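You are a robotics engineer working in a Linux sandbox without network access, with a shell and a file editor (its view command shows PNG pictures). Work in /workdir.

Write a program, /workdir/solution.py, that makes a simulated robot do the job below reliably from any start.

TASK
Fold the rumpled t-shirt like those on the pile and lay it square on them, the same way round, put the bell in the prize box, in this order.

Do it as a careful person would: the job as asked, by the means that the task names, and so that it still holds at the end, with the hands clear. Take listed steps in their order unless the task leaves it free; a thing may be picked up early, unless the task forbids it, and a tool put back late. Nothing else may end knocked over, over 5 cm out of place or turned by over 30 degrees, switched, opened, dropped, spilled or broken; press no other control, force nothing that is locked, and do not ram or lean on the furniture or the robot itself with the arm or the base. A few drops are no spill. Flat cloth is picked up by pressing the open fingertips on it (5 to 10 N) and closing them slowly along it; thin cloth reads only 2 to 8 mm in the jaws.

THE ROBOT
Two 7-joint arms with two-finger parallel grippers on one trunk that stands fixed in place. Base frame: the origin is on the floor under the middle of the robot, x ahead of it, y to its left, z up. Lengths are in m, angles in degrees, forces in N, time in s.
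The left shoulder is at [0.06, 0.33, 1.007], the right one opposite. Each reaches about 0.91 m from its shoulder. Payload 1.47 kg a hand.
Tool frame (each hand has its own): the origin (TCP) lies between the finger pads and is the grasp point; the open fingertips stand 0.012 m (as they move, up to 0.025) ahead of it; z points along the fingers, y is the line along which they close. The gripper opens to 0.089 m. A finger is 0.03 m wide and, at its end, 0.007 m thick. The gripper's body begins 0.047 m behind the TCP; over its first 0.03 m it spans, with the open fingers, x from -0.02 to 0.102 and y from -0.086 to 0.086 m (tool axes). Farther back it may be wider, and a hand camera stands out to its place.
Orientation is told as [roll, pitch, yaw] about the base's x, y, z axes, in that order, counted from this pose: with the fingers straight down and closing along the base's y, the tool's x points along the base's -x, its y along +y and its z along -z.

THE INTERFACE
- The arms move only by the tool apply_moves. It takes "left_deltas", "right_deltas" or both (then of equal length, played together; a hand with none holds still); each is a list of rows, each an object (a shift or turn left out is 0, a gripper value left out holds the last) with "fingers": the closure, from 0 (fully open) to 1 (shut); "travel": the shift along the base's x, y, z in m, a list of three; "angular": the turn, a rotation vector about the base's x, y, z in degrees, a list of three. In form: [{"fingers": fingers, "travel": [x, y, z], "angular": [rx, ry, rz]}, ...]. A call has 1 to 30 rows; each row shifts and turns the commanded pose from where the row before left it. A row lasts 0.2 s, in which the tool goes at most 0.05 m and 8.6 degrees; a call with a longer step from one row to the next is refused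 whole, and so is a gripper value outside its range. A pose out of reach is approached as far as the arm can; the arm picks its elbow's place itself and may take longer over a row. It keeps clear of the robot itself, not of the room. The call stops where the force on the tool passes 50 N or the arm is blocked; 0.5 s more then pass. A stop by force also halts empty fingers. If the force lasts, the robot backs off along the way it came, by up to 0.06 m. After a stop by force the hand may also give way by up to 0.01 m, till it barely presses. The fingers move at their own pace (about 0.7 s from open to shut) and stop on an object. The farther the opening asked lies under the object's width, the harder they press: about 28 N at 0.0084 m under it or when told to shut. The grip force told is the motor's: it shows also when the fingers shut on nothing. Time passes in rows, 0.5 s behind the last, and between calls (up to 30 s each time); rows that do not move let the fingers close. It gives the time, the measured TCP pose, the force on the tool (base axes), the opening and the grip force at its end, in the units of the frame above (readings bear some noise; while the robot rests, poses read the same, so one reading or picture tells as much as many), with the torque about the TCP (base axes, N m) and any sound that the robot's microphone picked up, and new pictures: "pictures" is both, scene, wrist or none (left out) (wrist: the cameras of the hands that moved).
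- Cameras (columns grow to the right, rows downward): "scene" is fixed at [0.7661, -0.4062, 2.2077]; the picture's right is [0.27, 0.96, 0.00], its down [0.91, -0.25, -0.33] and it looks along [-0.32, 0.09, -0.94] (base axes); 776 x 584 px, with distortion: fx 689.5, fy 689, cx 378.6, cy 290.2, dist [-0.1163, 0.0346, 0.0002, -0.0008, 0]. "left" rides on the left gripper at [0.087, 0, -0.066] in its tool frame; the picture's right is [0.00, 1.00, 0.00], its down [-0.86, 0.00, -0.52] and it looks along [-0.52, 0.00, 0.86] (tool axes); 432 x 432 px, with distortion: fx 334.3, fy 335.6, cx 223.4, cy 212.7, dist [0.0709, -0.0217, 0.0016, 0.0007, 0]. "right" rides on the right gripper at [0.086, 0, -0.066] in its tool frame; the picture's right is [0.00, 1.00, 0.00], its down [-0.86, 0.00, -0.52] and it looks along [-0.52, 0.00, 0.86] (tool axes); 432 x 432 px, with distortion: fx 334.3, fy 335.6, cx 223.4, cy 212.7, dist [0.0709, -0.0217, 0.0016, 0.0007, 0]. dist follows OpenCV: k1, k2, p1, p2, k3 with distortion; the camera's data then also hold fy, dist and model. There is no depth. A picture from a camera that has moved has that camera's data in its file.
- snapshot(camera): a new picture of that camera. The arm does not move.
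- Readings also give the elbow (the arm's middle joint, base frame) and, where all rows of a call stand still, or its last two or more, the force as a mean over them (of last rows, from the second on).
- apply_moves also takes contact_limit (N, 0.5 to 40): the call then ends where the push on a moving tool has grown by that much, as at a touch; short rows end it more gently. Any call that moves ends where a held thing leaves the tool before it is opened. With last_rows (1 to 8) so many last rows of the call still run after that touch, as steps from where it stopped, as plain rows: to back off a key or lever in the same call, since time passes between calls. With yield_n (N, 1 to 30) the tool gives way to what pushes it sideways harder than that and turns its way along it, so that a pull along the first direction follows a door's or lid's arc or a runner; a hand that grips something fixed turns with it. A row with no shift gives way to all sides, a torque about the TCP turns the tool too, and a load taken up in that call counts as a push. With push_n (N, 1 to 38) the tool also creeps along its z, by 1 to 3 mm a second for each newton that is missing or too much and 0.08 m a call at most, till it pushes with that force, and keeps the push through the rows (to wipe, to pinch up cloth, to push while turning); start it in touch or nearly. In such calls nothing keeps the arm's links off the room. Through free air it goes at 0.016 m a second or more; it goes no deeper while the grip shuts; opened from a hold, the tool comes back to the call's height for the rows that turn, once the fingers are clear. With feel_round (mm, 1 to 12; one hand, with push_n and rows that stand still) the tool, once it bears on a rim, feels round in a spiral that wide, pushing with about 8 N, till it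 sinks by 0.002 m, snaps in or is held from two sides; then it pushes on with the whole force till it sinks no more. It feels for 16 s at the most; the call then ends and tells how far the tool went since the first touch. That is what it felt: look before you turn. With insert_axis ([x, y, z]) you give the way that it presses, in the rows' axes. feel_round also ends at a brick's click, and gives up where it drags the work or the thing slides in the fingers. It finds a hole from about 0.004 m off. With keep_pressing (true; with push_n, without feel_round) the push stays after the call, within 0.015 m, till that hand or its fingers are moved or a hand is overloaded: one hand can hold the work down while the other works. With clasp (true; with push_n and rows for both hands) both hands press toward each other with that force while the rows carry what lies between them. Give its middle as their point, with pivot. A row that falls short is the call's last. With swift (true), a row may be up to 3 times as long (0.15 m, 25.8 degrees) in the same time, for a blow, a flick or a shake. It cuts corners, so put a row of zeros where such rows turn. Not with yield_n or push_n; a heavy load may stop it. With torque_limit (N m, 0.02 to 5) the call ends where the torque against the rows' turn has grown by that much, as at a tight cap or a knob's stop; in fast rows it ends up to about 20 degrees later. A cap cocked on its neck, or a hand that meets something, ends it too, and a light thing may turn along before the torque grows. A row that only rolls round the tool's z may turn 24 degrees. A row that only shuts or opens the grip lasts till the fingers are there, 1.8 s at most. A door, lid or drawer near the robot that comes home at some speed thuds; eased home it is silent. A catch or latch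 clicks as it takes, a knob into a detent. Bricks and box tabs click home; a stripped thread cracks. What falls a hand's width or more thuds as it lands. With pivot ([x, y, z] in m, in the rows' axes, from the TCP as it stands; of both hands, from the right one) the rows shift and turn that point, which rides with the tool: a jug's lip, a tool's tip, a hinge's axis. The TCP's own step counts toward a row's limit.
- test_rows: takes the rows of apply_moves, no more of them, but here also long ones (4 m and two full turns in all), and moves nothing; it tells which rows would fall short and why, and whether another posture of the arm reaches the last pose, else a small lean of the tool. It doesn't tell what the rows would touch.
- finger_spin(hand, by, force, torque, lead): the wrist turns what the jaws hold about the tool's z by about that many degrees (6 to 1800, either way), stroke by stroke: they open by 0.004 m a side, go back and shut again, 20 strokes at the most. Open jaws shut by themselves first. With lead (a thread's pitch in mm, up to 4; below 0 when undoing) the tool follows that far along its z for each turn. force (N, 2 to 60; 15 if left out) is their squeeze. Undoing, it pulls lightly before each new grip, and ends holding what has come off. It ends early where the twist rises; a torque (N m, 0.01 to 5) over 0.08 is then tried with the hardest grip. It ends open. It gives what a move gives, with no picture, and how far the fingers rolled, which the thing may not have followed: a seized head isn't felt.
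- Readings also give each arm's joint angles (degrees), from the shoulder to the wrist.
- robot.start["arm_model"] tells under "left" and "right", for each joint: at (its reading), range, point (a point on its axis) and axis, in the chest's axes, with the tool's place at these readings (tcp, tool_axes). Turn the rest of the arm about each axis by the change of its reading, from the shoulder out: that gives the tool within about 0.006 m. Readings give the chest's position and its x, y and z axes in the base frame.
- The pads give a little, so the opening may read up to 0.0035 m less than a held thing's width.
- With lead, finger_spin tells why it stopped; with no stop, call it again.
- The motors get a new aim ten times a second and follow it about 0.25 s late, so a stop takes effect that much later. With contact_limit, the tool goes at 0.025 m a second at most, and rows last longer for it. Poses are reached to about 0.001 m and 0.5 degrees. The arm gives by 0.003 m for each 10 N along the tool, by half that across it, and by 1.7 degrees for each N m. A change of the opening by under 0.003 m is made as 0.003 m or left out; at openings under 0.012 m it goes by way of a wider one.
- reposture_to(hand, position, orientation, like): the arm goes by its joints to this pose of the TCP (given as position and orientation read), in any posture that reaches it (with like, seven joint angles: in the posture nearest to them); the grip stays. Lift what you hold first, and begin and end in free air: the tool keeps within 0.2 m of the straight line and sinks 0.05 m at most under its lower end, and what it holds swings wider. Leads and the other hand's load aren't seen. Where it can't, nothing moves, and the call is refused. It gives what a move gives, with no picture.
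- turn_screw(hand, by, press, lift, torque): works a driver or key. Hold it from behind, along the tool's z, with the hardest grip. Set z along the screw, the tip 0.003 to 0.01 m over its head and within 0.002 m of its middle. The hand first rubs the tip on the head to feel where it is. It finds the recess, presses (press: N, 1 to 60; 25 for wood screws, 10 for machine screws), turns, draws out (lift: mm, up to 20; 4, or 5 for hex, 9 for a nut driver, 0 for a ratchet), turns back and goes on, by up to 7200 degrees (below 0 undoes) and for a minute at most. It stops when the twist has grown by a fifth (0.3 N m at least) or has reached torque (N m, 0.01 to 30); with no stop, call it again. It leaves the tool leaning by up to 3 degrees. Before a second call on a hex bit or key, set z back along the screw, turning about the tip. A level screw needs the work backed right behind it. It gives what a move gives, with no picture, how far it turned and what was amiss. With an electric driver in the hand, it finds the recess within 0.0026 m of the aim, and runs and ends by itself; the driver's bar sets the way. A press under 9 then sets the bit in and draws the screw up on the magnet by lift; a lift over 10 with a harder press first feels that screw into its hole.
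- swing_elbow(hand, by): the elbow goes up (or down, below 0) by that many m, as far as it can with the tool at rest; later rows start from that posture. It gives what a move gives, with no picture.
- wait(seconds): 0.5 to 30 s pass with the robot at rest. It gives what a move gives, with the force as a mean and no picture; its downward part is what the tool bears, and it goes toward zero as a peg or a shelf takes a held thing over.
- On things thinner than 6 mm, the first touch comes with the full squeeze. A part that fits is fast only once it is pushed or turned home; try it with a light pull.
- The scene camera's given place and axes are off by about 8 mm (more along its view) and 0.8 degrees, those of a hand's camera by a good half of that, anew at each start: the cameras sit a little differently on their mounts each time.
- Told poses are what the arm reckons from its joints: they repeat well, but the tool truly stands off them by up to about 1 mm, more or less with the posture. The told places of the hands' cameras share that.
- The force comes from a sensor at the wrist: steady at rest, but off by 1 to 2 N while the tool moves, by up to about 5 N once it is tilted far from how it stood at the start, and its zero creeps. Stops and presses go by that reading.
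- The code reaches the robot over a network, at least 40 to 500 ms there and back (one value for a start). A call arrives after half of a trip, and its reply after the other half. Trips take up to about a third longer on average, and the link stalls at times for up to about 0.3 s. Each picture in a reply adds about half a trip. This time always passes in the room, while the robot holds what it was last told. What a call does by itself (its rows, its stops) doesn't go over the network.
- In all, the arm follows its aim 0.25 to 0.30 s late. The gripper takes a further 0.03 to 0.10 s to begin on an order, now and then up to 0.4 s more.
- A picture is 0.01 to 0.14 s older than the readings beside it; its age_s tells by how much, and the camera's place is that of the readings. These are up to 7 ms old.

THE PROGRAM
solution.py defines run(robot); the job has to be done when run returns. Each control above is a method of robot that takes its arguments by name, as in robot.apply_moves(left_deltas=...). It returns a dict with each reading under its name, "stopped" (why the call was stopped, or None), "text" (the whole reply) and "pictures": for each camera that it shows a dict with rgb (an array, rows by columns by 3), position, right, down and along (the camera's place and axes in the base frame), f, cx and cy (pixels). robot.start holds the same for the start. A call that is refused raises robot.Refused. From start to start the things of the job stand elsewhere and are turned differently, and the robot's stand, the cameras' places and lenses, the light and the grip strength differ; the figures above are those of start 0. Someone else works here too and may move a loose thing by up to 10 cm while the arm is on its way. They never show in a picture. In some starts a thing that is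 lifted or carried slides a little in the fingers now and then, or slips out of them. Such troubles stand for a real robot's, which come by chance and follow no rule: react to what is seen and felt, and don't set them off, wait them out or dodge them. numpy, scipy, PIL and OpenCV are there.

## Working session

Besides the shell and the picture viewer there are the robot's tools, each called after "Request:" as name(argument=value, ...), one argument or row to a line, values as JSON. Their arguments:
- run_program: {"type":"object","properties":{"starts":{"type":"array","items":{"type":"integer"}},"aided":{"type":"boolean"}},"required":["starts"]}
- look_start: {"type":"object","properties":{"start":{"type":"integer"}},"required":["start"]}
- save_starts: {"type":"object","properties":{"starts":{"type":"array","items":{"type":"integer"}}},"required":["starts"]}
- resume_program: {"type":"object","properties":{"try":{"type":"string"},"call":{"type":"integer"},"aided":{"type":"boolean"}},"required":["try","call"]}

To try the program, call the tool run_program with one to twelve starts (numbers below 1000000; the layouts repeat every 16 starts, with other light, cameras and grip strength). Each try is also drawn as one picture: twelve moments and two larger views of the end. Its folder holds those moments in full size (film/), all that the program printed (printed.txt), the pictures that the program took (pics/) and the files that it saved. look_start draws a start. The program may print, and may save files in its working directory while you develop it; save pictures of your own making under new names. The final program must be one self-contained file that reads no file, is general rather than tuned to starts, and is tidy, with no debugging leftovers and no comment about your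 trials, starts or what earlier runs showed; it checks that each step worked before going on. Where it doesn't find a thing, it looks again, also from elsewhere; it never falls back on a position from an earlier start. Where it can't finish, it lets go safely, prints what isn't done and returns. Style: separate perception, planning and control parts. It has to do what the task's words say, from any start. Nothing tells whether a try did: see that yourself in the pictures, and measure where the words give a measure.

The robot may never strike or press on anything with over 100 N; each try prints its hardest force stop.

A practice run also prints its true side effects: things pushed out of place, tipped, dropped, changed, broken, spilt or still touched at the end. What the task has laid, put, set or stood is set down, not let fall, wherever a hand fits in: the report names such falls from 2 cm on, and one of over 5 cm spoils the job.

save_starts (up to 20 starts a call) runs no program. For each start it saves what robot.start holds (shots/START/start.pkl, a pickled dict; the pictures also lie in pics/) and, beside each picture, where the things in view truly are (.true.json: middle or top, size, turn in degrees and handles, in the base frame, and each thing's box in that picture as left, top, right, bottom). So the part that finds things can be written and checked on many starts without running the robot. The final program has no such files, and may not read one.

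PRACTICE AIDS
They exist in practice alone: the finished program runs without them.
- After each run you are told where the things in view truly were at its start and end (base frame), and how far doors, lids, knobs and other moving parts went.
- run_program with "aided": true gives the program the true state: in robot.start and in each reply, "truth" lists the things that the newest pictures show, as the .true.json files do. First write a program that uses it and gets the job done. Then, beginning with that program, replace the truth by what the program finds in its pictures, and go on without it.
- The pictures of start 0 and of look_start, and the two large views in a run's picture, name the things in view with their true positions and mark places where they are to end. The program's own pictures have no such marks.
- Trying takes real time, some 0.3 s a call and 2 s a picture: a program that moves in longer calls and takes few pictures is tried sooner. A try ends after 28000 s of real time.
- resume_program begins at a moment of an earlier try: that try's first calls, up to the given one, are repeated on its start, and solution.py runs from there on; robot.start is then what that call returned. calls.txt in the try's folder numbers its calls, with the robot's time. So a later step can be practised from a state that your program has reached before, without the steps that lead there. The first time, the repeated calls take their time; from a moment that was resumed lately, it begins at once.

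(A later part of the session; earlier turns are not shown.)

View /tmp/m.png

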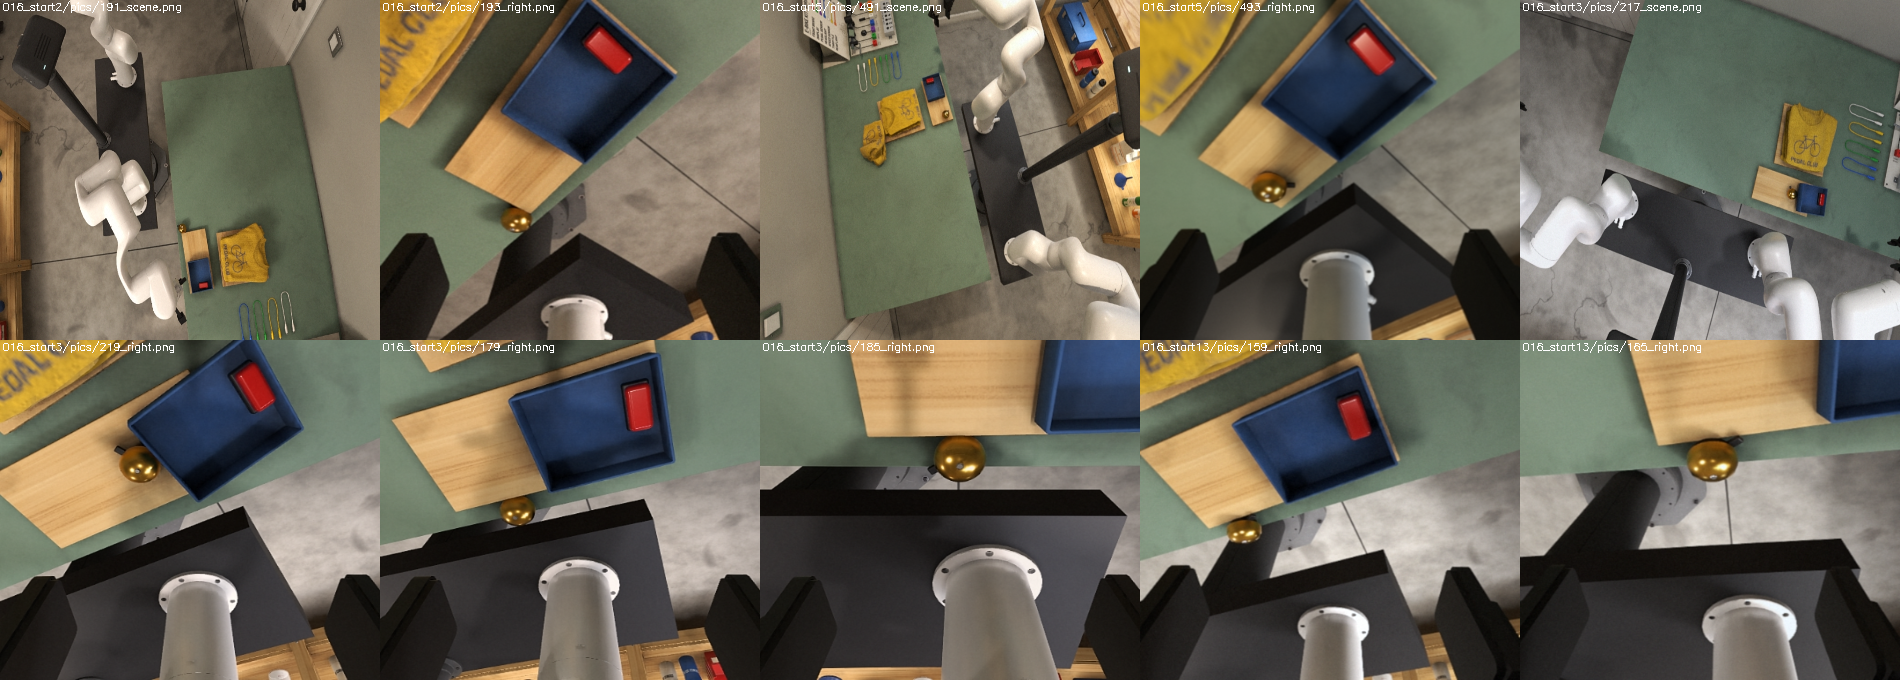

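```bash
cd /workdir/dev; wc -l src/*; cat src/1_base.py src/2_see.py
```

```text
  125 src/1_base.py
  370 src/2_see.py
  387 src/3_plan.py
  251 src/4_ctrl.py
  238 src/5_task.py
   51 src/9_dev.py
 1422 total
"""Fold a rumpled t-shirt, lay it on the pile, then put the bell in the prize box.

The shirt is spread out by hanging it from its corners and laying it down again.
Each fold is made by pinching the cloth on the fold line, lifting it, and laying
it down so that the flap trails underneath. The last fold is laid straight on the
pile. That takes both hands, so where the pile stands too far to one side, its
board is slid within reach first and slid back afterwards.

A hand's pose is an array [x, y, z, facing, lean, roll]: the place of the shut
fingertips, the bearing of the hand's camera, the tilt of the fingers toward that
bearing, and their tilt to the left of it.
"""
import itertools
from dataclasses import dataclass

import cv2
import numpy as np
from scipy import ndimage, optimize
from scipy.spatial.transform import Rotation

# ----------------------------------------------------------------------------
# Robot, things and geometry
# ----------------------------------------------------------------------------

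HANDS = ("left", "right")
SIDE = {"left": 1, "right": -1}
SHOULDER = {hand: np.array([0.06, 0.33 * SIDE[hand], 1.007]) for hand in HANDS}
FULL_OPENING = 0.0887
TIP_AHEAD = 0.024                    # shut fingertips ahead of the TCP
WRIST_BEHIND, WRIST_ASIDE = 0.271, 0.076   # wrist joint, from the fingertips
WRIST_RANGE = (0.15, 0.633)          # its usable distances from the shoulder
FACING_RANGE = 140.0                 # of the camera, from straight outward
CAMERA_IN_HAND = np.array([0.087, 0.0, -0.066 - TIP_AHEAD])
CAMERA_LEAN = 31.0                   # lean at which the camera looks straight down

TABLE_Z = 0.74
BOARD_Z = TABLE_Z + 0.017
PILE_Z = BOARD_Z + 0.041
RIM_Z = BOARD_Z + 0.035
BELL_Z = BOARD_Z + 0.008             # of its rim, between standing on the table and on a board
BELL_RADIUS = 0.022

# Half of the flat shirt's outline: (up from the hem, out from the middle).
SHIRT_HALF = np.array([(0.0, 0.17), (0.295, 0.17), (0.28, 0.205), (0.365, 0.25), (0.44, 0.145),
                       (0.466, 0.072), (0.478, 0.06), (0.462, 0.035), (0.457, 0.0)])
SHIRT_OUTLINE = np.r_[SHIRT_HALF, SHIRT_HALF[-2::-1] * [1, -1]]
BODY_HALF_WIDTH = 0.17
STRIP_WIDTH = 0.192                  # of the shirt with both sides folded under


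class Trouble(Exception):
    """A step did not work out."""


def wrap(angle):
    return (angle + 180.0) % 360.0 - 180.0


def length(v):
    return np.linalg.norm(v, axis=-1)


def unit(v):
    return v / np.maximum(length(v), 1e-9)[..., None]


def bearing(v):
    return np.degrees(np.arctan2(v[..., 1], v[..., 0]))


def heading(angle):
    return np.stack([np.cos(np.radians(angle)), np.sin(np.radians(angle))], -1)


def vector(*parts):
    """Scalars or arrays, broadcast together, as the components of a vector."""
    return np.stack(np.broadcast_arrays(*parts), -1).astype(float)


def at_height(xy, z):
    return vector(xy[..., 0], xy[..., 1], z)


def rectangle(size):
    return np.asarray(size) / 2 * [(1, 1), (1, -1), (-1, -1), (-1, 1)]


def make_pose(tip, facing, lean=0.0, roll=0.0):
    return vector(tip[..., 0], tip[..., 1], tip[..., 2], facing, lean, roll)


def outward(hand, point):
    """The bearing of a point from the hand's shoulder."""
    return bearing(point[..., :2] - SHOULDER[hand][:2])


def tool_axes(pose):
    """The tool's axes as the columns of a matrix."""
    angles = (pose[..., [3, 5, 4]] * [1, 1, -1]).reshape(-1, 3)
    turned = Rotation.from_euler("ZXY", angles, degrees=True).as_matrix()
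    return (turned * [1, -1, -1]).reshape(pose.shape[:-1] + (3, 3))


def tip_setback(opening):
    """How far the fingertips draw back as their linkage opens."""
    return TIP_AHEAD + 0.03 - np.sqrt(0.055 ** 2 - (opening / 2 - 0.0089) ** 2)


@dataclass
class Frame:
    """Level axes, or many of them: u points along the bearing, v to its left."""
    origin: np.ndarray
    angle: np.ndarray

    def to_world(self, uv):
        uv = np.asarray(uv, float)
        return (self.origin + uv[..., :1] * heading(self.angle)
                + uv[..., 1:] * heading(self.angle + 90.0))

    def to_local(self, xy):
        return (xy - self.origin) @ np.array([heading(self.angle), heading(self.angle + 90.0)]).T

    def __getitem__(self, index):
        return Frame(self.origin[index], self.angle[index])


# ----------------------------------------------------------------------------
# Perception
# ----------------------------------------------------------------------------

CELL = 0.002
GRID_ORIGIN = np.array([0.1, -1.1])
GRID_SHAPE = (550, 1100)             # rows run along +x, columns along +y
TABLE_TINT = np.array([0.82, 1.0, 0.86])


def cell_places(mask):
    return np.argwhere(mask) * CELL + GRID_ORIGIN


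def cell_mask(corners):
    outline = np.round((corners - GRID_ORIGIN) / CELL)[:, ::-1].astype(np.int32)
    return cv2.fillPoly(np.zeros(GRID_SHAPE, np.uint8), [outline], 1) > 0


def sample(grid, xy):
    """The values of a grid at places on the table."""
    index = np.moveaxis((xy - GRID_ORIGIN) / CELL, -1, 0)
    return ndimage.map_coordinates(grid, index, output=float, order=1, mode="nearest")


def depth_inside(mask):
    return cv2.distanceTransform(mask.astype(np.uint8), cv2.DIST_L2, 5) * CELL


def signed_depth(mask):
    return depth_inside(mask) - depth_inside(~mask)


def grown(mask, by):
    return depth_inside(~mask) <= by


def opened(mask, radius):
    return grown(depth_inside(mask) > radius, radius)


def blobs(mask, least_area):
    """The connected parts of a mask, holes filled, largest first."""
    labels, _ = ndimage.label(mask)
    areas = np.bincount(labels.ravel())[1:] * CELL ** 2
    return [ndimage.binary_fill_holes(labels == i + 1)
            for i in np.argsort(-areas) if areas[i] >= least_area]


def bounding_box(points):
    """The frame at the middle of the smallest rectangle round the points, and its size."""
    middle, size, angle = cv2.minAreaRect((points * 1000).astype(np.float32))
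    return Frame(np.array(middle) / 1000, angle), np.array(size) / 1000


def pixel_of(picture, points):
    """Where points, given from the camera's place, show in its picture."""
    seen = points @ np.array([picture["right"], picture["down"], picture["along"]]).T
    depth = np.maximum(seen[..., 2], 1e-3)
    x, y = seen[..., 0] / depth, seen[..., 1] / depth
    k1, k2, p1, p2, k3 = picture.get("dist", np.zeros(5))
    r2 = np.minimum(x * x + y * y, 1.5)
    gain = 1 + r2 * (k1 + r2 * (k2 + r2 * k3))
    column = (x * gain + 2 * p1 * x * y + p2 * (r2 + 2 * x * x)) * picture["f"]
    row = (y * gain + p1 * (r2 + 2 * y * y) + 2 * p2 * x * y) * picture.get("fy", picture["f"])
    pixels = vector(column + picture["cx"], row + picture["cy"])
    pixels[r2 >= 1.5] = -10
    return pixels.astype(np.float32)


def clear_of_fingers(shape):
    """The part of a hand camera's picture that its open fingers leave free."""
    clear = np.ones(shape, np.uint8)
    finger = np.array([(0.0, 0.71), (0.05, 0.62), (0.22, 0.62), (0.28, 0.85), (0.23, 1.0), (0.0, 1.0)])
    for outline in (finger, finger * [-1, 1] + [1, 0]):
        cv2.fillPoly(clear, [(outline * shape[::-1]).astype(np.int32)], 0)
    return clear


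class TopView:
    """A picture redrawn on a level plane, its colours balanced on the green table."""

    def __init__(self, picture, z, from_hand=True, error=(0.0, 0.0)):
        self.picture, self.z, self.from_hand, self.error = picture, z, from_hand, error
        self.eye = picture["position"] - np.array(error) @ [picture["right"], picture["down"]]
        places = np.moveaxis(np.indices(GRID_SHAPE), 0, -1) * CELL + GRID_ORIGIN
        pixels = pixel_of(picture, at_height(places, z) - self.eye)
        rgb = cv2.GaussianBlur(np.asarray(picture["rgb"], np.float32), (0, 0), 0.7) + 2.0
        clear = clear_of_fingers(rgb.shape[:2]) if from_hand else np.ones(rgb.shape[:2], np.uint8)
        self.seen = cv2.remap(clear, pixels, None, cv2.INTER_NEAREST) > 0
        rgb = cv2.remap(rgb, pixels, None, cv2.INTER_LINEAR, borderMode=cv2.BORDER_REPLICATE)
        r, g, b = np.moveaxis(rgb, -1, 0)
        greenish = self.seen & (g * g > 1.15 * r * b) & (r < 1.1 * g) & (b > 0.55 * g) & (g > 25)
        table = np.median(rgb[greenish], axis=0) if greenish.any() else 128 * TABLE_TINT
        self.rgb = (rgb * TABLE_TINT / table).astype(np.float32)

    def at(self, z):
        return TopView(self.picture, z, self.from_hand, self.error)

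    def table(self):
        r, g, b = np.moveaxis(cv2.GaussianBlur(self.rgb, (0, 0), 1.0), -1, 0)
        return self.seen & (g * g > 1.18 * r * b) & (r < 0.96 * g) & (r > 0.65 * g) & (b > 0.68 * g) & (g > 0.25)

    def yellow(self):
        r, g, b = np.moveaxis(self.rgb, -1, 0)
        return self.seen & (b < 0.48 * g) & (r > 0.8 * g) & (r < 1.7 * g) & (r > 0.25)

    def blue(self):
        r, g, b = np.moveaxis(self.rgb, -1, 0)
        return self.seen & (b > 1.2 * g) & (b > 1.6 * r)

    def red(self):
        r, g, _ = np.moveaxis(self.rgb, -1, 0)
        return self.seen & (r > 2.0 * g) & (r > 0.4)

    def wood(self):
        r, g, b = np.moveaxis(self.rgb, -1, 0)
        return opened(self.seen & (r > 0.98 * g) & (b > 0.52 * g) & (b < 0.84 * g) & (g > 0.5), 0.008)

    def garments(self, region=True):
        return blobs(opened(self.yellow() & region, 0.004), 0.012)


def camera_error(views, place):
    """How far a hand's camera is off, along its picture's right and down.

    The views look straight down from one point, turned against each other: the
    error turns with the camera, while the garment at the place stays put.
    """
    middles = [hull_places(garment_near(view, place)).mean(axis=0) for view in views]
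    axes = [np.array([view.picture["right"][:2], view.picture["down"][:2]]).T for view in views]
    error = np.linalg.solve(axes[0] - axes[1], middles[0] - middles[1])
    return error if length(error) < 0.025 else np.zeros(2)


def hull_of(mask):
    hull = cv2.convexHull(cv2.findNonZero(mask.astype(np.uint8)))
    return cv2.fillConvexPoly(np.zeros(mask.shape, np.uint8), hull, 1) > 0


def hull_places(mask):
    return cell_places(hull_of(mask))


def garment_near(view, place, within=0.15):
    found = [(length(cell_places(mask) - place).min(), i, mask) for i, mask in enumerate(view.garments())]
    if not found or min(found)[0] > within:
        raise Trouble("no shirt is in view where one was expected")
    return min(found)[2]


def ink_places(view, mask):
    """Where the print on a shirt's front shows."""
    _, g, b = np.moveaxis(view.rgb, -1, 0)
    inner = depth_inside(mask) > 0.012
    return cell_places(inner & (b / g > np.median((b / g)[mask]) + 0.14) & (b > 0.9 * np.median(b[mask])))


@dataclass
class Pile:
    """The folded shirts and their board; u points toward the collars."""
    frame: Frame
    size: np.ndarray
    board: Frame
    board_size: np.ndarray


def box_along(points, toward):
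    """The bounding box, with u along whichever of its axes lies nearest to a bearing."""
    frame, size = bounding_box(points)
    quarters = int(round(wrap(toward - frame.angle) / 90))
    return Frame(frame.origin, wrap(frame.angle + 90 * quarters)), np.roll(size, quarters)


def find_pile(view, place):
    top = view.at(PILE_Z - 0.012)
    mask = hull_of(garment_near(top, place))
    points, ink = cell_places(mask), ink_places(top, mask)
    if len(ink) < 50:
        raise Trouble("the print on the pile is not to be seen")
    low = view.at(BOARD_Z)
    labels, _ = ndimage.label(opened(low.seen & ~low.table(), 0.03))
    base = labels == np.bincount(labels[mask]).argmax()
    board, board_size = box_along(cell_places(base), bearing(points.mean(axis=0) - ink.mean(axis=0)))
    local = board.to_local(points)
    least, most = local.min(axis=0), local.max(axis=0)
    return Pile(Frame(board.to_world((least + most) / 2), board.angle), most - least, board, board_size)


def lies_square(view, pile):
    """Whether the pile's outline has kept its edges, with a print in its place on top."""
    mask = garment_near(view, pile.frame.origin)
    local, ink = (pile.frame.to_local(points) for points in (cell_places(mask), ink_places(view, mask)))
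    beyond = np.abs([local.min(axis=0), local.max(axis=0)]) - pile.size / 2
    print("VERDICT beyond", beyond.round(3).tolist(), "ink", len(ink), len(ink) and np.median(ink, axis=0).round(3)); return True  # DEV
    return beyond.max() < 0.02 and len(ink) > 150 and length(np.median(ink, axis=0) - (-0.06, 0.0)) < 0.03


def pattern_points(folded, spacing=0.008):
    """Points that cover the flat shirt with the given sides (+1, -1) folded under."""
    outline = (SHIRT_OUTLINE * 1000).astype(np.float32)
    grid = itertools.product(np.arange(spacing / 2, 0.5, spacing), np.arange(-31.5, 32) * spacing)
    return np.array([(u, v) for u, v in grid if all(side * v < STRIP_WIDTH / 2 for side in folded)
                     and cv2.pointPolygonTest(outline, (u * 1000, v * 1000), False) > 0]), spacing ** 2


class Shirt:
    """The loose shirt as it lies, and the flat pattern that fits it best.

    Its frame starts in the middle of the hem, with u toward the collar.
    """
    PRINT_MIDDLE = (0.3, 0.0)

    def __init__(self, view, mask):
        self.mask, self.points = mask, cell_places(mask)
        self.middle, self.area = self.points.mean(axis=0), len(self.points) * CELL ** 2
        self.whole = bool(view.seen[grown(mask, 0.006)].all())
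        self.depth, self.ink = signed_depth(mask), ink_places(view, mask)
        self.match, self.folded, self.frame = max(map(self.fit, [(), (1,), (-1,), (1, -1)]), key=lambda f: f[0])
        self.local = self.frame.to_local(self.points)
        on_chest = length(self.frame.to_local(self.ink) - self.PRINT_MIDDLE) < 0.09
        self.face_up = on_chest.sum() > 150
        self.hull = cv2.convexHull((self.points * 1000).astype(np.float32))[:, 0].astype(float) / 1000
        self.hem = self.find_hem()

    def fit(self, folded):
        pattern, point_area = pattern_points(folded)
        centre = pattern.mean(axis=0)
        both = len(pattern) * point_area + self.area

        def frame_of(guess):
            return Frame(Frame(self.middle + guess[:2] / 200, guess[2]).to_world(-centre), guess[2])

        def overlap(guess):
            inside = np.clip(sample(self.depth, frame_of(guess).to_world(pattern)) / 0.012 + 0.5, 0, 1)
            return inside.sum() * point_area / (both - inside.sum() * point_area)

        def print_off(guess):
            if len(self.ink) < 150:
                return 0.0
            return length(frame_of(guess).to_world(self.PRINT_MIDDLE) - np.median(self.ink, axis=0))

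        first = max(vector(0, 0, np.arange(-180, 180, 6)), key=lambda g: overlap(g) - 0.5 * print_off(g))
        best = optimize.minimize(lambda g: -overlap(g), first, method="Nelder-Mead",
                                 options={"initial_simplex": first + 2 * np.eye(4, 3), "xatol": 0.1})
        return -best.fun, folded, frame_of(best.x)

    def straying(self, corners):
        """How far a line through these places strays from the outline."""
        return np.abs(sample(self.depth, np.linspace(corners[:-1], corners[1:], 12))).max()

    def find_hem(self):
        """The hem's left and right corner if the lower body lies flat, else None."""
        def misfit(corners):
            up = 0.14 * heading(bearing(corners[1] - corners[0]) + 90)
            return self.straying(np.array([corners[0] + up, *corners, corners[1] + up]))

        pairs = [pair for pair in itertools.permutations(self.hull, 2) if 0.3 < length(pair[1] - pair[0]) < 0.38]
        best = min(pairs, key=misfit, default=None)
        return np.array(best) if best and misfit(best) < 0.025 else None

    def lies_flat(self):
        top_edge = self.frame.to_world(SHIRT_OUTLINE[SHIRT_OUTLINE[:, 0] > 0.4])
        return not self.folded and self.match > 0.85 and self.hem is not None and self.straying(top_edge) < 0.03

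    def ends_at(self, v):
        """The u of the hem and of the top edge on a line along the shirt."""
        u = self.local[np.abs(self.local[:, 1] - v) < 0.003, 0]
        return (u.min(), u.max()) if len(u) else (0.0, 0.0)

    def side_line(self, side, first, last):
        """The v of a side's edge as a linear function of u, fitted between two heights."""
        heights = np.linspace(first, last, 20)
        edge = [side * (side * self.local[np.abs(self.local[:, 0] - u) < 0.003, 1]).max(initial=0)
                for u in heights]
        return np.poly1d(np.polyfit(heights, edge, 1))

    def collar_v(self):
        """The middle of the collar, from the notch that it makes in the top edge."""
        across = np.linspace(-0.078, 0.078, 40)
        notch = np.interp(np.abs(across), SHIRT_HALF[:3:-1, 1], SHIRT_HALF[:3:-1, 0])
        places = np.arange(-0.12, 0.12, 0.002)
        top = [self.ends_at(v)[1] for v in places]

        def misfit(shift):
            rest = np.interp(across + shift, places, top) - notch
            return np.abs(rest - np.polyval(np.polyfit(across, rest, 1), across)).mean()

        return min(np.linspace(-0.04, 0.04, 81), key=misfit)

    def corners(self, count):
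        """So many points of the outline, as far from each other as can be."""
        sets = np.array(list(itertools.combinations(self.hull, count)))
        return sets[length(sets - np.roll(sets, 1, axis=1)).prod(axis=1).argmax()]

    def sleeve_tips(self):
        """The tips of the sleeves if the shirt lies doubled along a diagonal, else None."""
        corners = self.corners(3)
        sides = length(corners - np.roll(corners, 1, axis=0))
        side, across, diagonal = np.argsort(sides)
        if 0.28 < sides[side] < 0.43 and sides[across] > 0.45 and sides[diagonal] > 0.49:
            return corners[[across, across - 1]]
        return None

    def farthest_from(self, places):
        return self.hull[length(self.hull[:, None] - places).min(axis=1).argmax()]

    def loose_end(self):
        """The point that sticks out farthest from the bulk of the cloth."""
        bulk = opened(self.mask, min(0.05, 0.8 * self.depth.max()))
        return self.points[depth_inside(~bulk)[self.mask].argmax()]

    def bite(self, tip, size):
        """The middle of the cloth within some distance of a tip."""
        return self.points[length(self.points - tip) < size].mean(axis=0)


def disc_mean(mask, inner, outer):
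    radius = length(np.moveaxis(np.indices((41, 41)) - 20, 0, -1)) * CELL
    kernel = np.clip((outer - radius) / CELL + 0.5, 0, 1) * (radius >= inner)
    return cv2.filter2D(mask.astype(np.float32), -1, (kernel / kernel.sum()).astype(np.float32))


def bell_colours(view):
    """Masks of the brass dome's colour, and of that or the black underside's."""
    r, g, b = np.moveaxis(view.rgb, -1, 0)
    brass = view.seen & (b < 0.56 * g) & (r > 0.9 * g) & (r < 2.0 * g)
    return brass, brass | view.seen & (g < 0.5) & (r > 0.88 * g) & (r < 1.6 * g)


def find_bell(view, region):
    """The middle of the round brass or black spot of the bell's size, or None."""
    scores = [disc_mean(mask, 0, BELL_RADIUS) - disc_mean(mask | ~view.seen, BELL_RADIUS, 0.032)
              for mask in bell_colours(view)]
    score = np.maximum(scores[0], scores[1] - 0.1) * region
    if score.max() < 0.55:
        return None
    labels, _ = ndimage.label(score > score.max() - 0.08)
    return cell_places(labels == labels.flat[score.argmax()]).mean(axis=0)


def find_box(view):
    """The frame and size of the blue prize box, with u along its length, or None."""
    for mask in blobs(opened(view.blue(), 0.003), 0.005):
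        frame, size = bounding_box(cell_places(mask))
        if 0.08 < size.min() and size.max() < 0.19 and view.seen[grown(mask, 0.004)].all():
            return Frame(frame.origin, frame.angle + 90 * size.argmax()), np.sort(size)[::-1]
    return None


def spot_pile(view):
    """Roughly where a well-filled yellow rectangle lies, or None."""
    for mask in view.garments():
        frame, size = bounding_box(cell_places(mask))
        if size.min() > 0.17 and size.max() < 0.3 and mask.sum() * CELL ** 2 > 0.82 * size.prod():
            return frame.origin
    return None


def loose_garment(view, pile):
    """The mask of the largest garment that is not on the pile's board, or None."""
    board = cell_mask(pile.board.to_world(rectangle(pile.board_size)))
    return next(iter(view.garments(~board)), None)


def spot_shirt(view, pile):
    mask = loose_garment(view, pile)
    return None if mask is None else cell_places(mask).mean(axis=0)
```

```bash
cd /workdir/dev; cat src/3_plan.py
```

```text
# ----------------------------------------------------------------------------
# Planning
# ----------------------------------------------------------------------------

TRAVEL_Z = TABLE_Z + 0.17
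OUT_OF_REACH = 500.0                 # stands in for the tilt where none would do
PLEAT = 0.018                        # cloth drawn in from either side by a pinch on a fold line
EDGE_BITE = 0.016                    # from the hem or the shoulder to such a pinch
HALF_FOLD_BITE = 0.036               # from the strip's sides to the pinches across its middle
CREASE_ENDS = (0.012, 0.452)         # u of the hands along a taut side fold
COLLAR_BEARING = -75.0               # of a flat shirt that lies handy for folding
DEBUG = {}  # DEV


def raised(pose):
    return np.r_[pose[:2], max(pose[2], TRAVEL_Z), pose[3:]]


def park_pose(hand):
    facing = 65.0 * SIDE[hand]
    return make_pose(SHOULDER[hand] + at_height(0.4 * heading(facing), 0.07), facing)


def nearer_hand(place):
    return "left" if place[1] > 0 else "right"


def look_pose(hand, place, height, turn=0.0):
    """The pose from which the hand's camera looks straight down with the place in view."""
    facing = outward(hand, place)
    radius = np.clip(length(place - SHOULDER[hand][:2]) - 0.12 * height, 0.42, 0.56)
    eye = at_height(SHOULDER[hand][:2] + radius * heading(facing), TABLE_Z + height)
    pose = make_pose(eye, facing + turn, CAMERA_LEAN)
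    pose[:3] -= tool_axes(pose) @ CAMERA_IN_HAND
    return pose


def reach_cone(hand, tip):
    """The way from the shoulder to the tip, and the least and greatest angle of the fingers to it."""
    offset = tip - SHOULDER[hand]
    distance, link = length(offset), np.hypot(WRIST_BEHIND, WRIST_ASIDE)
    near, far = ((distance ** 2 + link ** 2 - limit ** 2) / (2 * distance * link) for limit in WRIST_RANGE)
    bend = np.arctan2(WRIST_ASIDE, WRIST_BEHIND)
    least, most = (np.where(cos < 1, bend + np.arccos(np.clip(cos, -1, 1)), 0.0) for cos in (near, far))
    return unit(offset), least, most


def tilted_into_reach(hand, poses):
    """The poses, tilted as little as their reach asks for, and by how many degrees."""
    way, least, most = reach_cone(hand, poses[..., :3])
    fingers = tool_axes(poses)[..., 2]
    cos = np.sum(fingers * way, axis=-1)
    angle = np.clip(np.arccos(np.clip(cos, -1, 1)), least, most)
    new = way * np.cos(angle)[..., None] + unit(fingers - way * cos[..., None]) * np.sin(angle)[..., None]
    ahead, aside = (np.sum(new[..., :2] * heading(poses[..., 3] + turn), axis=-1) for turn in (0, 90))
    lean, roll = np.degrees([np.arcsin(np.clip(ahead, -1, 1)), np.arctan2(aside, -new[..., 2])])
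    tilt = np.degrees(np.arccos(np.clip(np.sum(new * fingers, axis=-1), -1, 1)))
    return make_pose(poses, poses[..., 3], lean, roll), np.where(most > 0, tilt, OUT_OF_REACH)


def leant_into_reach(hand, poses):
    """As tilted_into_reach, but so that the two fingertips stay level."""
    way, least, most = reach_cone(hand, poses[..., None, :3])
    leans = np.arange(-18.0, 43.0, 2.0)
    fingers = at_height(heading(poses[..., 3:4]) * np.sin(np.radians(leans))[:, None], -np.cos(np.radians(leans)))
    angle = np.arccos(np.clip(np.sum(fingers * way, axis=-1), -1, 1))
    lacking = np.abs(angle - np.clip(angle, least, most))
    tilt = np.where(lacking > 0, OUT_OF_REACH * (1 + lacking), np.abs(leans - poses[..., 4:5]))
    return make_pose(poses, poses[..., 3], leans[tilt.argmin(axis=-1)]), tilt.min(axis=-1)


def arm_balls(hand, poses):
    """The centres of balls that stand for the hand, its camera, the wrist and the arm."""
    in_hand = np.array([(0, 0, -0.09), (0.06, 0, -0.1), (0, 0, -0.18), (0, 0, -WRIST_BEHIND)])
    axes = tool_axes(poses)
    balls = poses[..., None, :3] + in_hand @ np.swapaxes(axes, -1, -2)
    back, fingers = SHOULDER[hand] - balls[..., -1, :], axes[..., 2]
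    wrist = balls[..., -1, :] + WRIST_ASIDE * unit(back - fingers * np.sum(back * fingers, -1, keepdims=True))
    rise = np.sqrt(np.maximum(0.325 ** 2 - length(wrist - SHOULDER[hand]) ** 2 / 4, 0))
    elbow = (wrist + SHOULDER[hand]) / 2 + vector(0, 0, rise)
    forearm, upper_arm = np.linspace(wrist, elbow, 4, axis=-2), (elbow + SHOULDER[hand])[..., None, :] / 2
    return np.concatenate([balls, forearm, upper_arm], axis=-2).astype(np.float32)


def crowding(left_balls, right_balls):
    """The cost of the two arms coming close to each other."""
    radii = np.array([0.045, 0.045, 0.05, 0.065, 0.07, 0.07, 0.07, 0.08, 0.07], np.float32)
    gaps = length(left_balls[..., :, None, :] - right_balls[..., None, :, :]) - radii[:, None] - radii
    return (np.maximum(0.045 - gaps.min(axis=(-1, -2)), 0) / 0.015) ** 2


@dataclass
class Hold:
    """The poses of the hands from the pinch to letting go, for one or many candidates."""
    tracks: dict
    cost: np.ndarray

    def __getitem__(self, index):
        return Hold({hand: track[index] for hand, track in self.tracks.items()}, self.cost[index])


def orient_hand(hand, tips, facing, lean, roll):
    """A hand's poses along tracks of its tips, and what they cost."""
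    facing = np.unwrap(facing, period=360)
    facing = facing - 360 * np.round((facing - outward(hand, tips)).mean(axis=-1, keepdims=True) / 360)
    wanted = make_pose(tips, facing, lean, roll)
    pinch, pinch_tilt = leant_into_reach(hand, wanted[:, :1])
    wanted[..., 4] = pinch[..., 4]
    carried, tilt = tilted_into_reach(hand, wanted[:, 1:])
    wound = np.abs(facing - outward(hand, tips)).max(axis=-1)
    camera_low = np.maximum(-20 - carried[:, -1, 4], 0)
    near_trunk = (np.maximum(0.21 - tips[..., 0].min(axis=-1), 0) / 0.02) ** 2
    cost = ((pinch_tilt[:, 0] / 45) ** 2 + (tilt.max(axis=-1) / 70) ** 2 + (tilt[:, -1] / 35) ** 2
            + (wound / FACING_RANGE) ** 12 + camera_low + near_trunk)
    return np.concatenate([pinch, carried], axis=1), cost


def plan_hold(tips, twists=(0, 180), close=False, trail=0.0, extra=0.0):
    """The best poses for tracks of fingertips, given as (candidate, step, xyz) for each hand.

    A twist is the camera's bearing from the line between the hands: at 0 and 180
    the pinched pleat runs along that line. Hands that work close together lean
    their wrists apart. With trail, the fingers tilt away from the robot. The extra
    cost of each candidate is added to that of its poses.
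    """
    if len(tips) == 1:
        (hand, track), = tips.items()
        line = outward(hand, track)
    else:
        line = bearing(tips["right"] - tips["left"])
    options = {hand: [] for hand in tips}
    for (hand, track), twist in itertools.product(tips.items(), twists):
        along = np.cos(np.radians(twist))
        lean = close * (30.0 if along * SIDE[hand] > 0 else -12.0)
        poses, cost = orient_hand(hand, track, line + twist, lean, np.multiply(trail, along))
        options[hand].append((poses, cost + 0.3 * (1 - along ** 2), arm_balls(hand, poses)))
    pairings = list(itertools.product(*options.values()))
    costs = np.array([sum(option[1] for option in pairing) for pairing in pairings])
    if len(tips) == 2:
        costs += [crowding(one[2], other[2]).max(axis=-1) for one, other in pairings]
    best, each = costs.argmin(axis=0), np.arange(costs.shape[1])
    return Hold({hand: np.array([pairing[i][0] for pairing in pairings])[best, each]
                 for i, hand in enumerate(tips)}, costs.min(axis=0) + extra)


def covering_points(corners, spacing=0.04):
    """Points along an outline, and along a smaller copy inside it."""
    corners = np.asarray(corners, float)
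    rim = np.concatenate([np.linspace(a, b, int(length(b - a) / spacing) + 1, endpoint=False)
                          for a, b in zip(corners, np.roll(corners, -1, axis=0))])
    return np.r_[rim, (rim[::2] + rim.mean(axis=0)) / 2]


def cramping(room, sites, corners):
    """The cost of an outline, laid at each site, coming near things or the table's edge."""
    gaps = sample(room, sites[:, None].to_world(covering_points(corners)))
    return (np.maximum(0.025 - gaps.min(axis=-1), 0) / 0.02) ** 3


def likely_sites(cost_of, angles, spacing, count):
    """For each angle, so many sites on the table with the least cost; and their costs."""
    x, y = np.meshgrid(np.arange(0.24, 0.9, spacing), np.arange(-0.6, 0.7, spacing))
    places = vector(x.ravel(), y.ravel())
    costs = np.array([cost_of(Frame(places, np.full(len(places), angle))) for angle in angles])
    best = costs.argsort(axis=1)[:, :count]
    return Frame(places[best.ravel()], np.repeat(angles, count)), np.sort(costs, axis=1)[:, :count].ravel()


def off_middle(sites, uv):
    """A slight cost that keeps the work where both hands reach it easily."""
    return (length(sites.to_world(uv) - [0.5, 0.0]) / 0.3) ** 2


def part_way(start, end, share):
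    """The places of the hands on their way. Two turn about their middle, so the cloth stays spread."""
    before, after = start - start.mean(axis=0), end - end.mean(axis=0)
    angle = bearing(before) + share * wrap(bearing(after) - bearing(before))
    radius = length(before) + share * (length(after) - length(before))
    return (start + share * (end - start)).mean(axis=0) + radius[..., None] * heading(angle)


def laying_tracks(grips, ends, way, hang, drag=0.035, levels=(TABLE_Z, TABLE_Z), first_lift=(0.15, 0.7)):
    """Fingertip places that lift cloth at the grips and lay it down trailing behind the hands.

    Grips and ends are given as (hand, candidate, xy), the result as (hand, candidate, step, xyz).
    """
    down = [at_height(ends - back * way, levels[1] + up)
            for back, up in ((hang + drag, hang + 0.02), (0.045, 0.04), (0.0, 0.012))]
    rise = levels[1] + hang + 0.02 - levels[0]
    up = [at_height(part_way(grips, down[0][..., :2], share), levels[0] + lifted * rise)
          for share, lifted in ((0.0, 0.0), first_lift, (0.43, 1.0), (0.72, 1.0))]
    return np.stack(up + down, axis=-2)


def cheapest(holds):
    return min((hold[hold.cost.argmin()] for hold in holds), key=lambda hold: hold.cost)


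def plan_lay(grips, ends, outline, wanted, room, level=TABLE_Z):
    """Hang the shirt from one or two grips and lay it on free table.

    The ends are the grips' places in the outline that it will have, whose u had
    best point toward the wanted bearing.
    """
    grips, ends, outline = (np.array(points, float) for points in (grips, ends, outline))
    way, line = ends[0] - outline.mean(axis=0), unit(ends[-1] - ends[0])
    way = unit(way - line * (way @ line))

    def cost_of(sites):
        return (cramping(room, sites, outline) + off_middle(sites, outline.mean(axis=0))
                + np.abs(wrap(sites.angle - wanted)) / 100)

    sites, cost = likely_sites(cost_of, np.arange(-180.0, 180.0, 15.0), 0.025, 50)
    tracks = laying_tracks(grips[:, None], sites.to_world(ends[:, None]), heading(sites.angle + bearing(way)),
                           ((ends[0] - outline) @ way).max(), drag=0.065, levels=(level, TABLE_Z))
    twists = range(0, 360, 60) if len(grips) == 2 else (0,)
    return cheapest(plan_hold(dict(zip(hands, tracks)), twists, extra=cost)
                    for hands in itertools.permutations(HANDS, len(grips)))


def plan_by_one_end(grip, room, level=TABLE_Z):
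    strand = [(0.02, 0.1), (-0.48, 0.14), (-0.56, 0.0), (-0.48, -0.14), (0.02, -0.1)]
    return plan_lay([grip], [(0, 0)], strand, 90, room, level)


def plan_by_two_ends(shirt, tips, room):
    grips = sorted((shirt.bite(tip, 0.022) for tip in tips), key=lambda grip: -grip[1])
    half = length(grips[1] - grips[0]) / 2
    drape = [(0.02, 0.28), (-0.1, 0.26), (-0.37, 0.17), (-0.37, -0.17), (-0.1, -0.26), (0.02, -0.28)]
    return plan_lay(grips, [(0, half), (0, -half)], drape, 0, room)


def plan_by_edge(shirt, frame, tips, face_up, room):
    """Hang the shirt by the ends of an edge and lay it face up."""
    grips = np.array([shirt.bite(tip, 0.03) for tip in tips])
    return plan_lay(grips, frame.to_local(grips) * [1, 1 if face_up else -1], SHIRT_OUTLINE, COLLAR_BEARING, room)


def plan_by_hem(shirt, room):
    frame = Frame(shirt.hem.mean(axis=0), bearing(shirt.hem[1] - shirt.hem[0]) + 90)
    lower = shirt.points[frame.to_local(shirt.points)[:, 0] < 0.1]
    corners = [lower[(frame.to_local(lower) @ (-1, side)).argmax()] for side in (1, -1)]
    on_body = length(frame.to_local(shirt.ink) - (0.24, 0.0)) < 0.06
    return plan_by_edge(shirt, frame, corners, on_body.sum() > 80, room)


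def plan_by_side(shirt, room):
    sides = [[shirt.points[length(shirt.points - tip).argmin()]
              for tip in shirt.frame.to_world([(-0.03, 0.2 * side), (0.375, 0.29 * side)])] for side in (1, -1)]
    return min((plan_by_edge(shirt, shirt.frame, tips, shirt.face_up, room) for tips in sides),
               key=lambda hold: hold.cost)


def first_crease_grips(shirt, side):
    """Where to pinch a flat shirt for a side fold: at the hem and at the shoulder."""
    hem_v = shirt.side_line(side, 0.05, 0.2)(0.03) - side * (BODY_HALF_WIDTH - STRIP_WIDTH / 2)
    return crease_grips(shirt, hem_v, shirt.collar_v() + side * STRIP_WIDTH / 2)


def second_crease_grips(shirt):
    side = -shirt.folded[0]
    fold = shirt.side_line(-side, 0.03, 0.42)
    return crease_grips(shirt, *fold(CREASE_ENDS) + side * STRIP_WIDTH)


def crease_grips(shirt, hem_v, shoulder_v):
    return shirt.frame.to_world([(shirt.ends_at(hem_v)[0] + EDGE_BITE, hem_v),
                                 (shirt.ends_at(shoulder_v)[1] - EDGE_BITE, shoulder_v)])


def half_fold_grips(shirt):
    """Where to pinch the strip across its middle, by the side of it."""
    hem, top = shirt.ends_at(0.0)[0], shirt.local[:, 0].max()
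    u = (hem + top) / 2
    return {side: shirt.frame.to_world((u, shirt.side_line(side, u - 0.06, u + 0.06)(u) - side * HALF_FOLD_BITE))
            for side in (1, -1)}


def plan_second_crease(grips, out):
    """Lift the open side by its fold line until the flap hangs free, and lay it back."""
    steps = np.array([(0.0, 0.0), (0.135 + PLEAT, 0.155), (0.035 + PLEAT, 0.031), (PLEAT, 0.009)])
    return plan_hold({hand: at_height(grip[:, None] - steps[:, :1] * out[:, None], TABLE_Z + steps[:, 1])
                      for hand, grip in grips.items()})


def plan_half_fold(grips, piles, size):
    """Lift the strip by its middle and lay it on the pile, drawing the fold away from the collar."""
    sides = (1, -1) if heading(piles.angle)[0, 0] > 0 else (-1, 1)
    grips = np.array([np.atleast_2d(grips[side]) for side in sides])
    ends = vector(-size[0] / 2 + PLEAT, np.multiply(sides, length(grips[0] - grips[1]).mean() / 2))
    tracks = laying_tracks(grips, piles.to_world(ends[:, None]), -heading(piles.angle), size[0],
                           levels=(TABLE_Z, PILE_Z + 0.008), first_lift=(0.0, 1.0))
    return plan_hold(dict(zip(HANDS, tracks)), close=True, trail=[0, 0, 17, 29, 40, 40, 40])


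def plan_pile_shift(pile):
    """How far along y the pile has to slide for both hands to work over it."""
    shifts = -np.sign(pile.frame.origin[1]) * np.r_[0, np.arange(0.04, 0.6, 0.02)]
    piles = Frame(pile.frame.origin + vector(0, shifts), pile.frame.angle + 0 * shifts)
    grips = {side: Frame(np.array([0.5, 0.0]), pile.frame.angle).to_world((0, side * 0.06)) for side in (1, -1)}
    cost = plan_half_fold(grips, piles, pile.size).cost
    return shifts[np.argmin(cost + 2.0 * np.abs(shifts) + 0.15 * (shifts != 0))]


def plan_first_crease(shirt, side, pile, free):
    """Fold one side under, laying the shirt where the later folds can be made too."""
    points = first_crease_grips(shirt, side)
    hands = HANDS if points[0, 1] > points[1, 1] else HANDS[::-1]
    slid = vector(0, plan_pile_shift(pile))
    board = pile.board.to_world(rectangle(pile.board_size))
    off_board = signed_depth(~hull_of(cell_mask(board) | cell_mask(board + slid)))

    half, room = STRIP_WIDTH / 2, signed_depth(free)
    spread = np.r_[SHIRT_HALF[:7] * [1, -side], [(0.48, side * half), (0, side * half)]]

    def cost_of(sites):
        return (cramping(room, sites, spread) + off_middle(sites, (0.24, 0))
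                + cramping(off_board, sites, rectangle((0.52, STRIP_WIDTH + 0.04)) + [0.24, 0])
                + cramping(off_board, sites, rectangle((0.06, 0.34)) + [0.24, 0]))

    sites, cost = likely_sites(cost_of, shirt.frame.angle // 15 * 15 + np.arange(-120, 136, 15), 0.02, 200)
    ends = sites.to_world(vector(CREASE_ENDS, side * (half - PLEAT))[:, None])
    second = plan_second_crease({hand: sites.to_world((u, -side * half)) for hand, u in zip(hands, CREASE_ENDS)},
                                heading(sites.angle - side * 90))
    piles = Frame(pile.frame.origin + slid + 0 * sites.origin, pile.frame.angle + 0 * sites.angle)
    last = plan_half_fold({s: sites.to_world((0.24, s * (half - HALF_FOLD_BITE))) for s in (1, -1)},
                          piles, pile.size)
    tracks = laying_tracks(points[:, None], ends, heading(sites.angle + side * 90), 0.34)
    first = plan_hold(dict(zip(hands, tracks))); total = cost + first.cost + second.cost + last.cost; best = total.argmin(); DEBUG[side] = dict(total=total[best], site=sites[best], slid=slid, costs=[c[best] for c in (cost, first.cost, second.cost, last.cost)], holds=(first[best], second[best], last[best]))  # DEV
    return plan_hold(dict(zip(hands, tracks)), extra=cost + second.cost + last.cost)


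def next_step(shirt, done):
    """What to do with the shirt as it lies, given the steps that led to this.

    Each hanging lets other corners drop out: one end shows a second, two ends
    show the sleeves, and the sleeves show the hem, by which it hangs flat.
    """
    last = done[-1] if done else None
    lately = list(itertools.takewhile(lambda step: step != "by one end", reversed(done)))
    folds = len(shirt.folded) if shirt.face_up and shirt.match > 0.87 else 0
    choices = [("stack", folds == 2 and last in ("second side", "stack")),
               ("second side", folds == 1 and last in ("first side", "second side")),
               ("first side", shirt.lies_flat() and shirt.face_up),
               ("by one side", shirt.lies_flat()),
               ("by the hem", shirt.hem is not None),
               ("by the sleeves", last == "by two ends" and shirt.sleeve_tips() is not None),
               ("by two ends", last == "by one end" or shirt.area > 0.115)]
    return next((step for step, fits in choices if fits and lately.count(step) < 3), "by one end")


def plan_slide(pile, shift):
    """A hand, and its poses before and after pushing the board's edge with the open fingertips."""
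    hand = nearer_hand(pile.board.origin)
    facing = wrap(2 * pile.board.angle) / 2 - 90 * np.sign(shift)
    touch = pile.board.origin + (pile.board_size[1] / 2 + 0.013) * heading(facing)
    tips = np.array([touch + 0.015 * heading(facing), touch + (0, shift / 4), touch + (0, shift),
                     touch + (0, shift) + 0.025 * heading(facing)])
    poses, _ = leant_into_reach(hand, make_pose(at_height(tips, TABLE_Z + 0.006), facing, -10.0))
    poses[:, :3] += tip_setback(FULL_OPENING) * tool_axes(poses)[:, :, 2]
    return hand, poses


def plan_bell_grasp(hand, view, bell):
    """The grasp whose fingers come down beside the dome, clear of its lever, the box and the board's edge."""
    near = grown(cell_mask(bell + rectangle((0.01, 0.01))), 0.07)
    wood = view.at(BOARD_Z).wood() & near
    board = hull_of(wood) if wood.any() else wood
    on_board = sample(signed_depth(board), bell[None])[0] > 0.002
    in_the_way = (3.0 * grown(opened(view.at(RIM_Z).blue(), 0.006), 0.004) + 1.0 * bell_colours(view)[1]
                  + 3.0 * (not on_board) * grown(board, 0.003))
    facings = outward(hand, bell) + np.arange(-100, 101, 5)
    finger = covering_points(rectangle((0.032, 0.022)) + [0, BELL_RADIUS + 0.014], 0.004)
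    fingers = Frame(bell, facings[:, None]).to_world(np.r_[finger, -finger])
    facing = facings[np.argmin(sample(in_the_way, fingers).mean(axis=1) + np.abs(facings - facings.mean()) / 3000)]
    return make_pose(at_height(bell, (BOARD_Z if on_board else TABLE_Z) + 0.004), facing)


def plan_box_place(hand, view, box):
    """The pose over the box's floor farthest from its walls and contents, the fingers across the box."""
    frame, size = box
    room = depth_inside(cell_mask(frame.to_world(rectangle(size))) & ~view.red())
    place = cell_places(room > room.max() - 0.003).mean(axis=0)
    facing = outward(hand, place) + wrap(2 * (frame.angle - outward(hand, place))) / 2
    return make_pose(at_height(place, BOARD_Z), facing)
```

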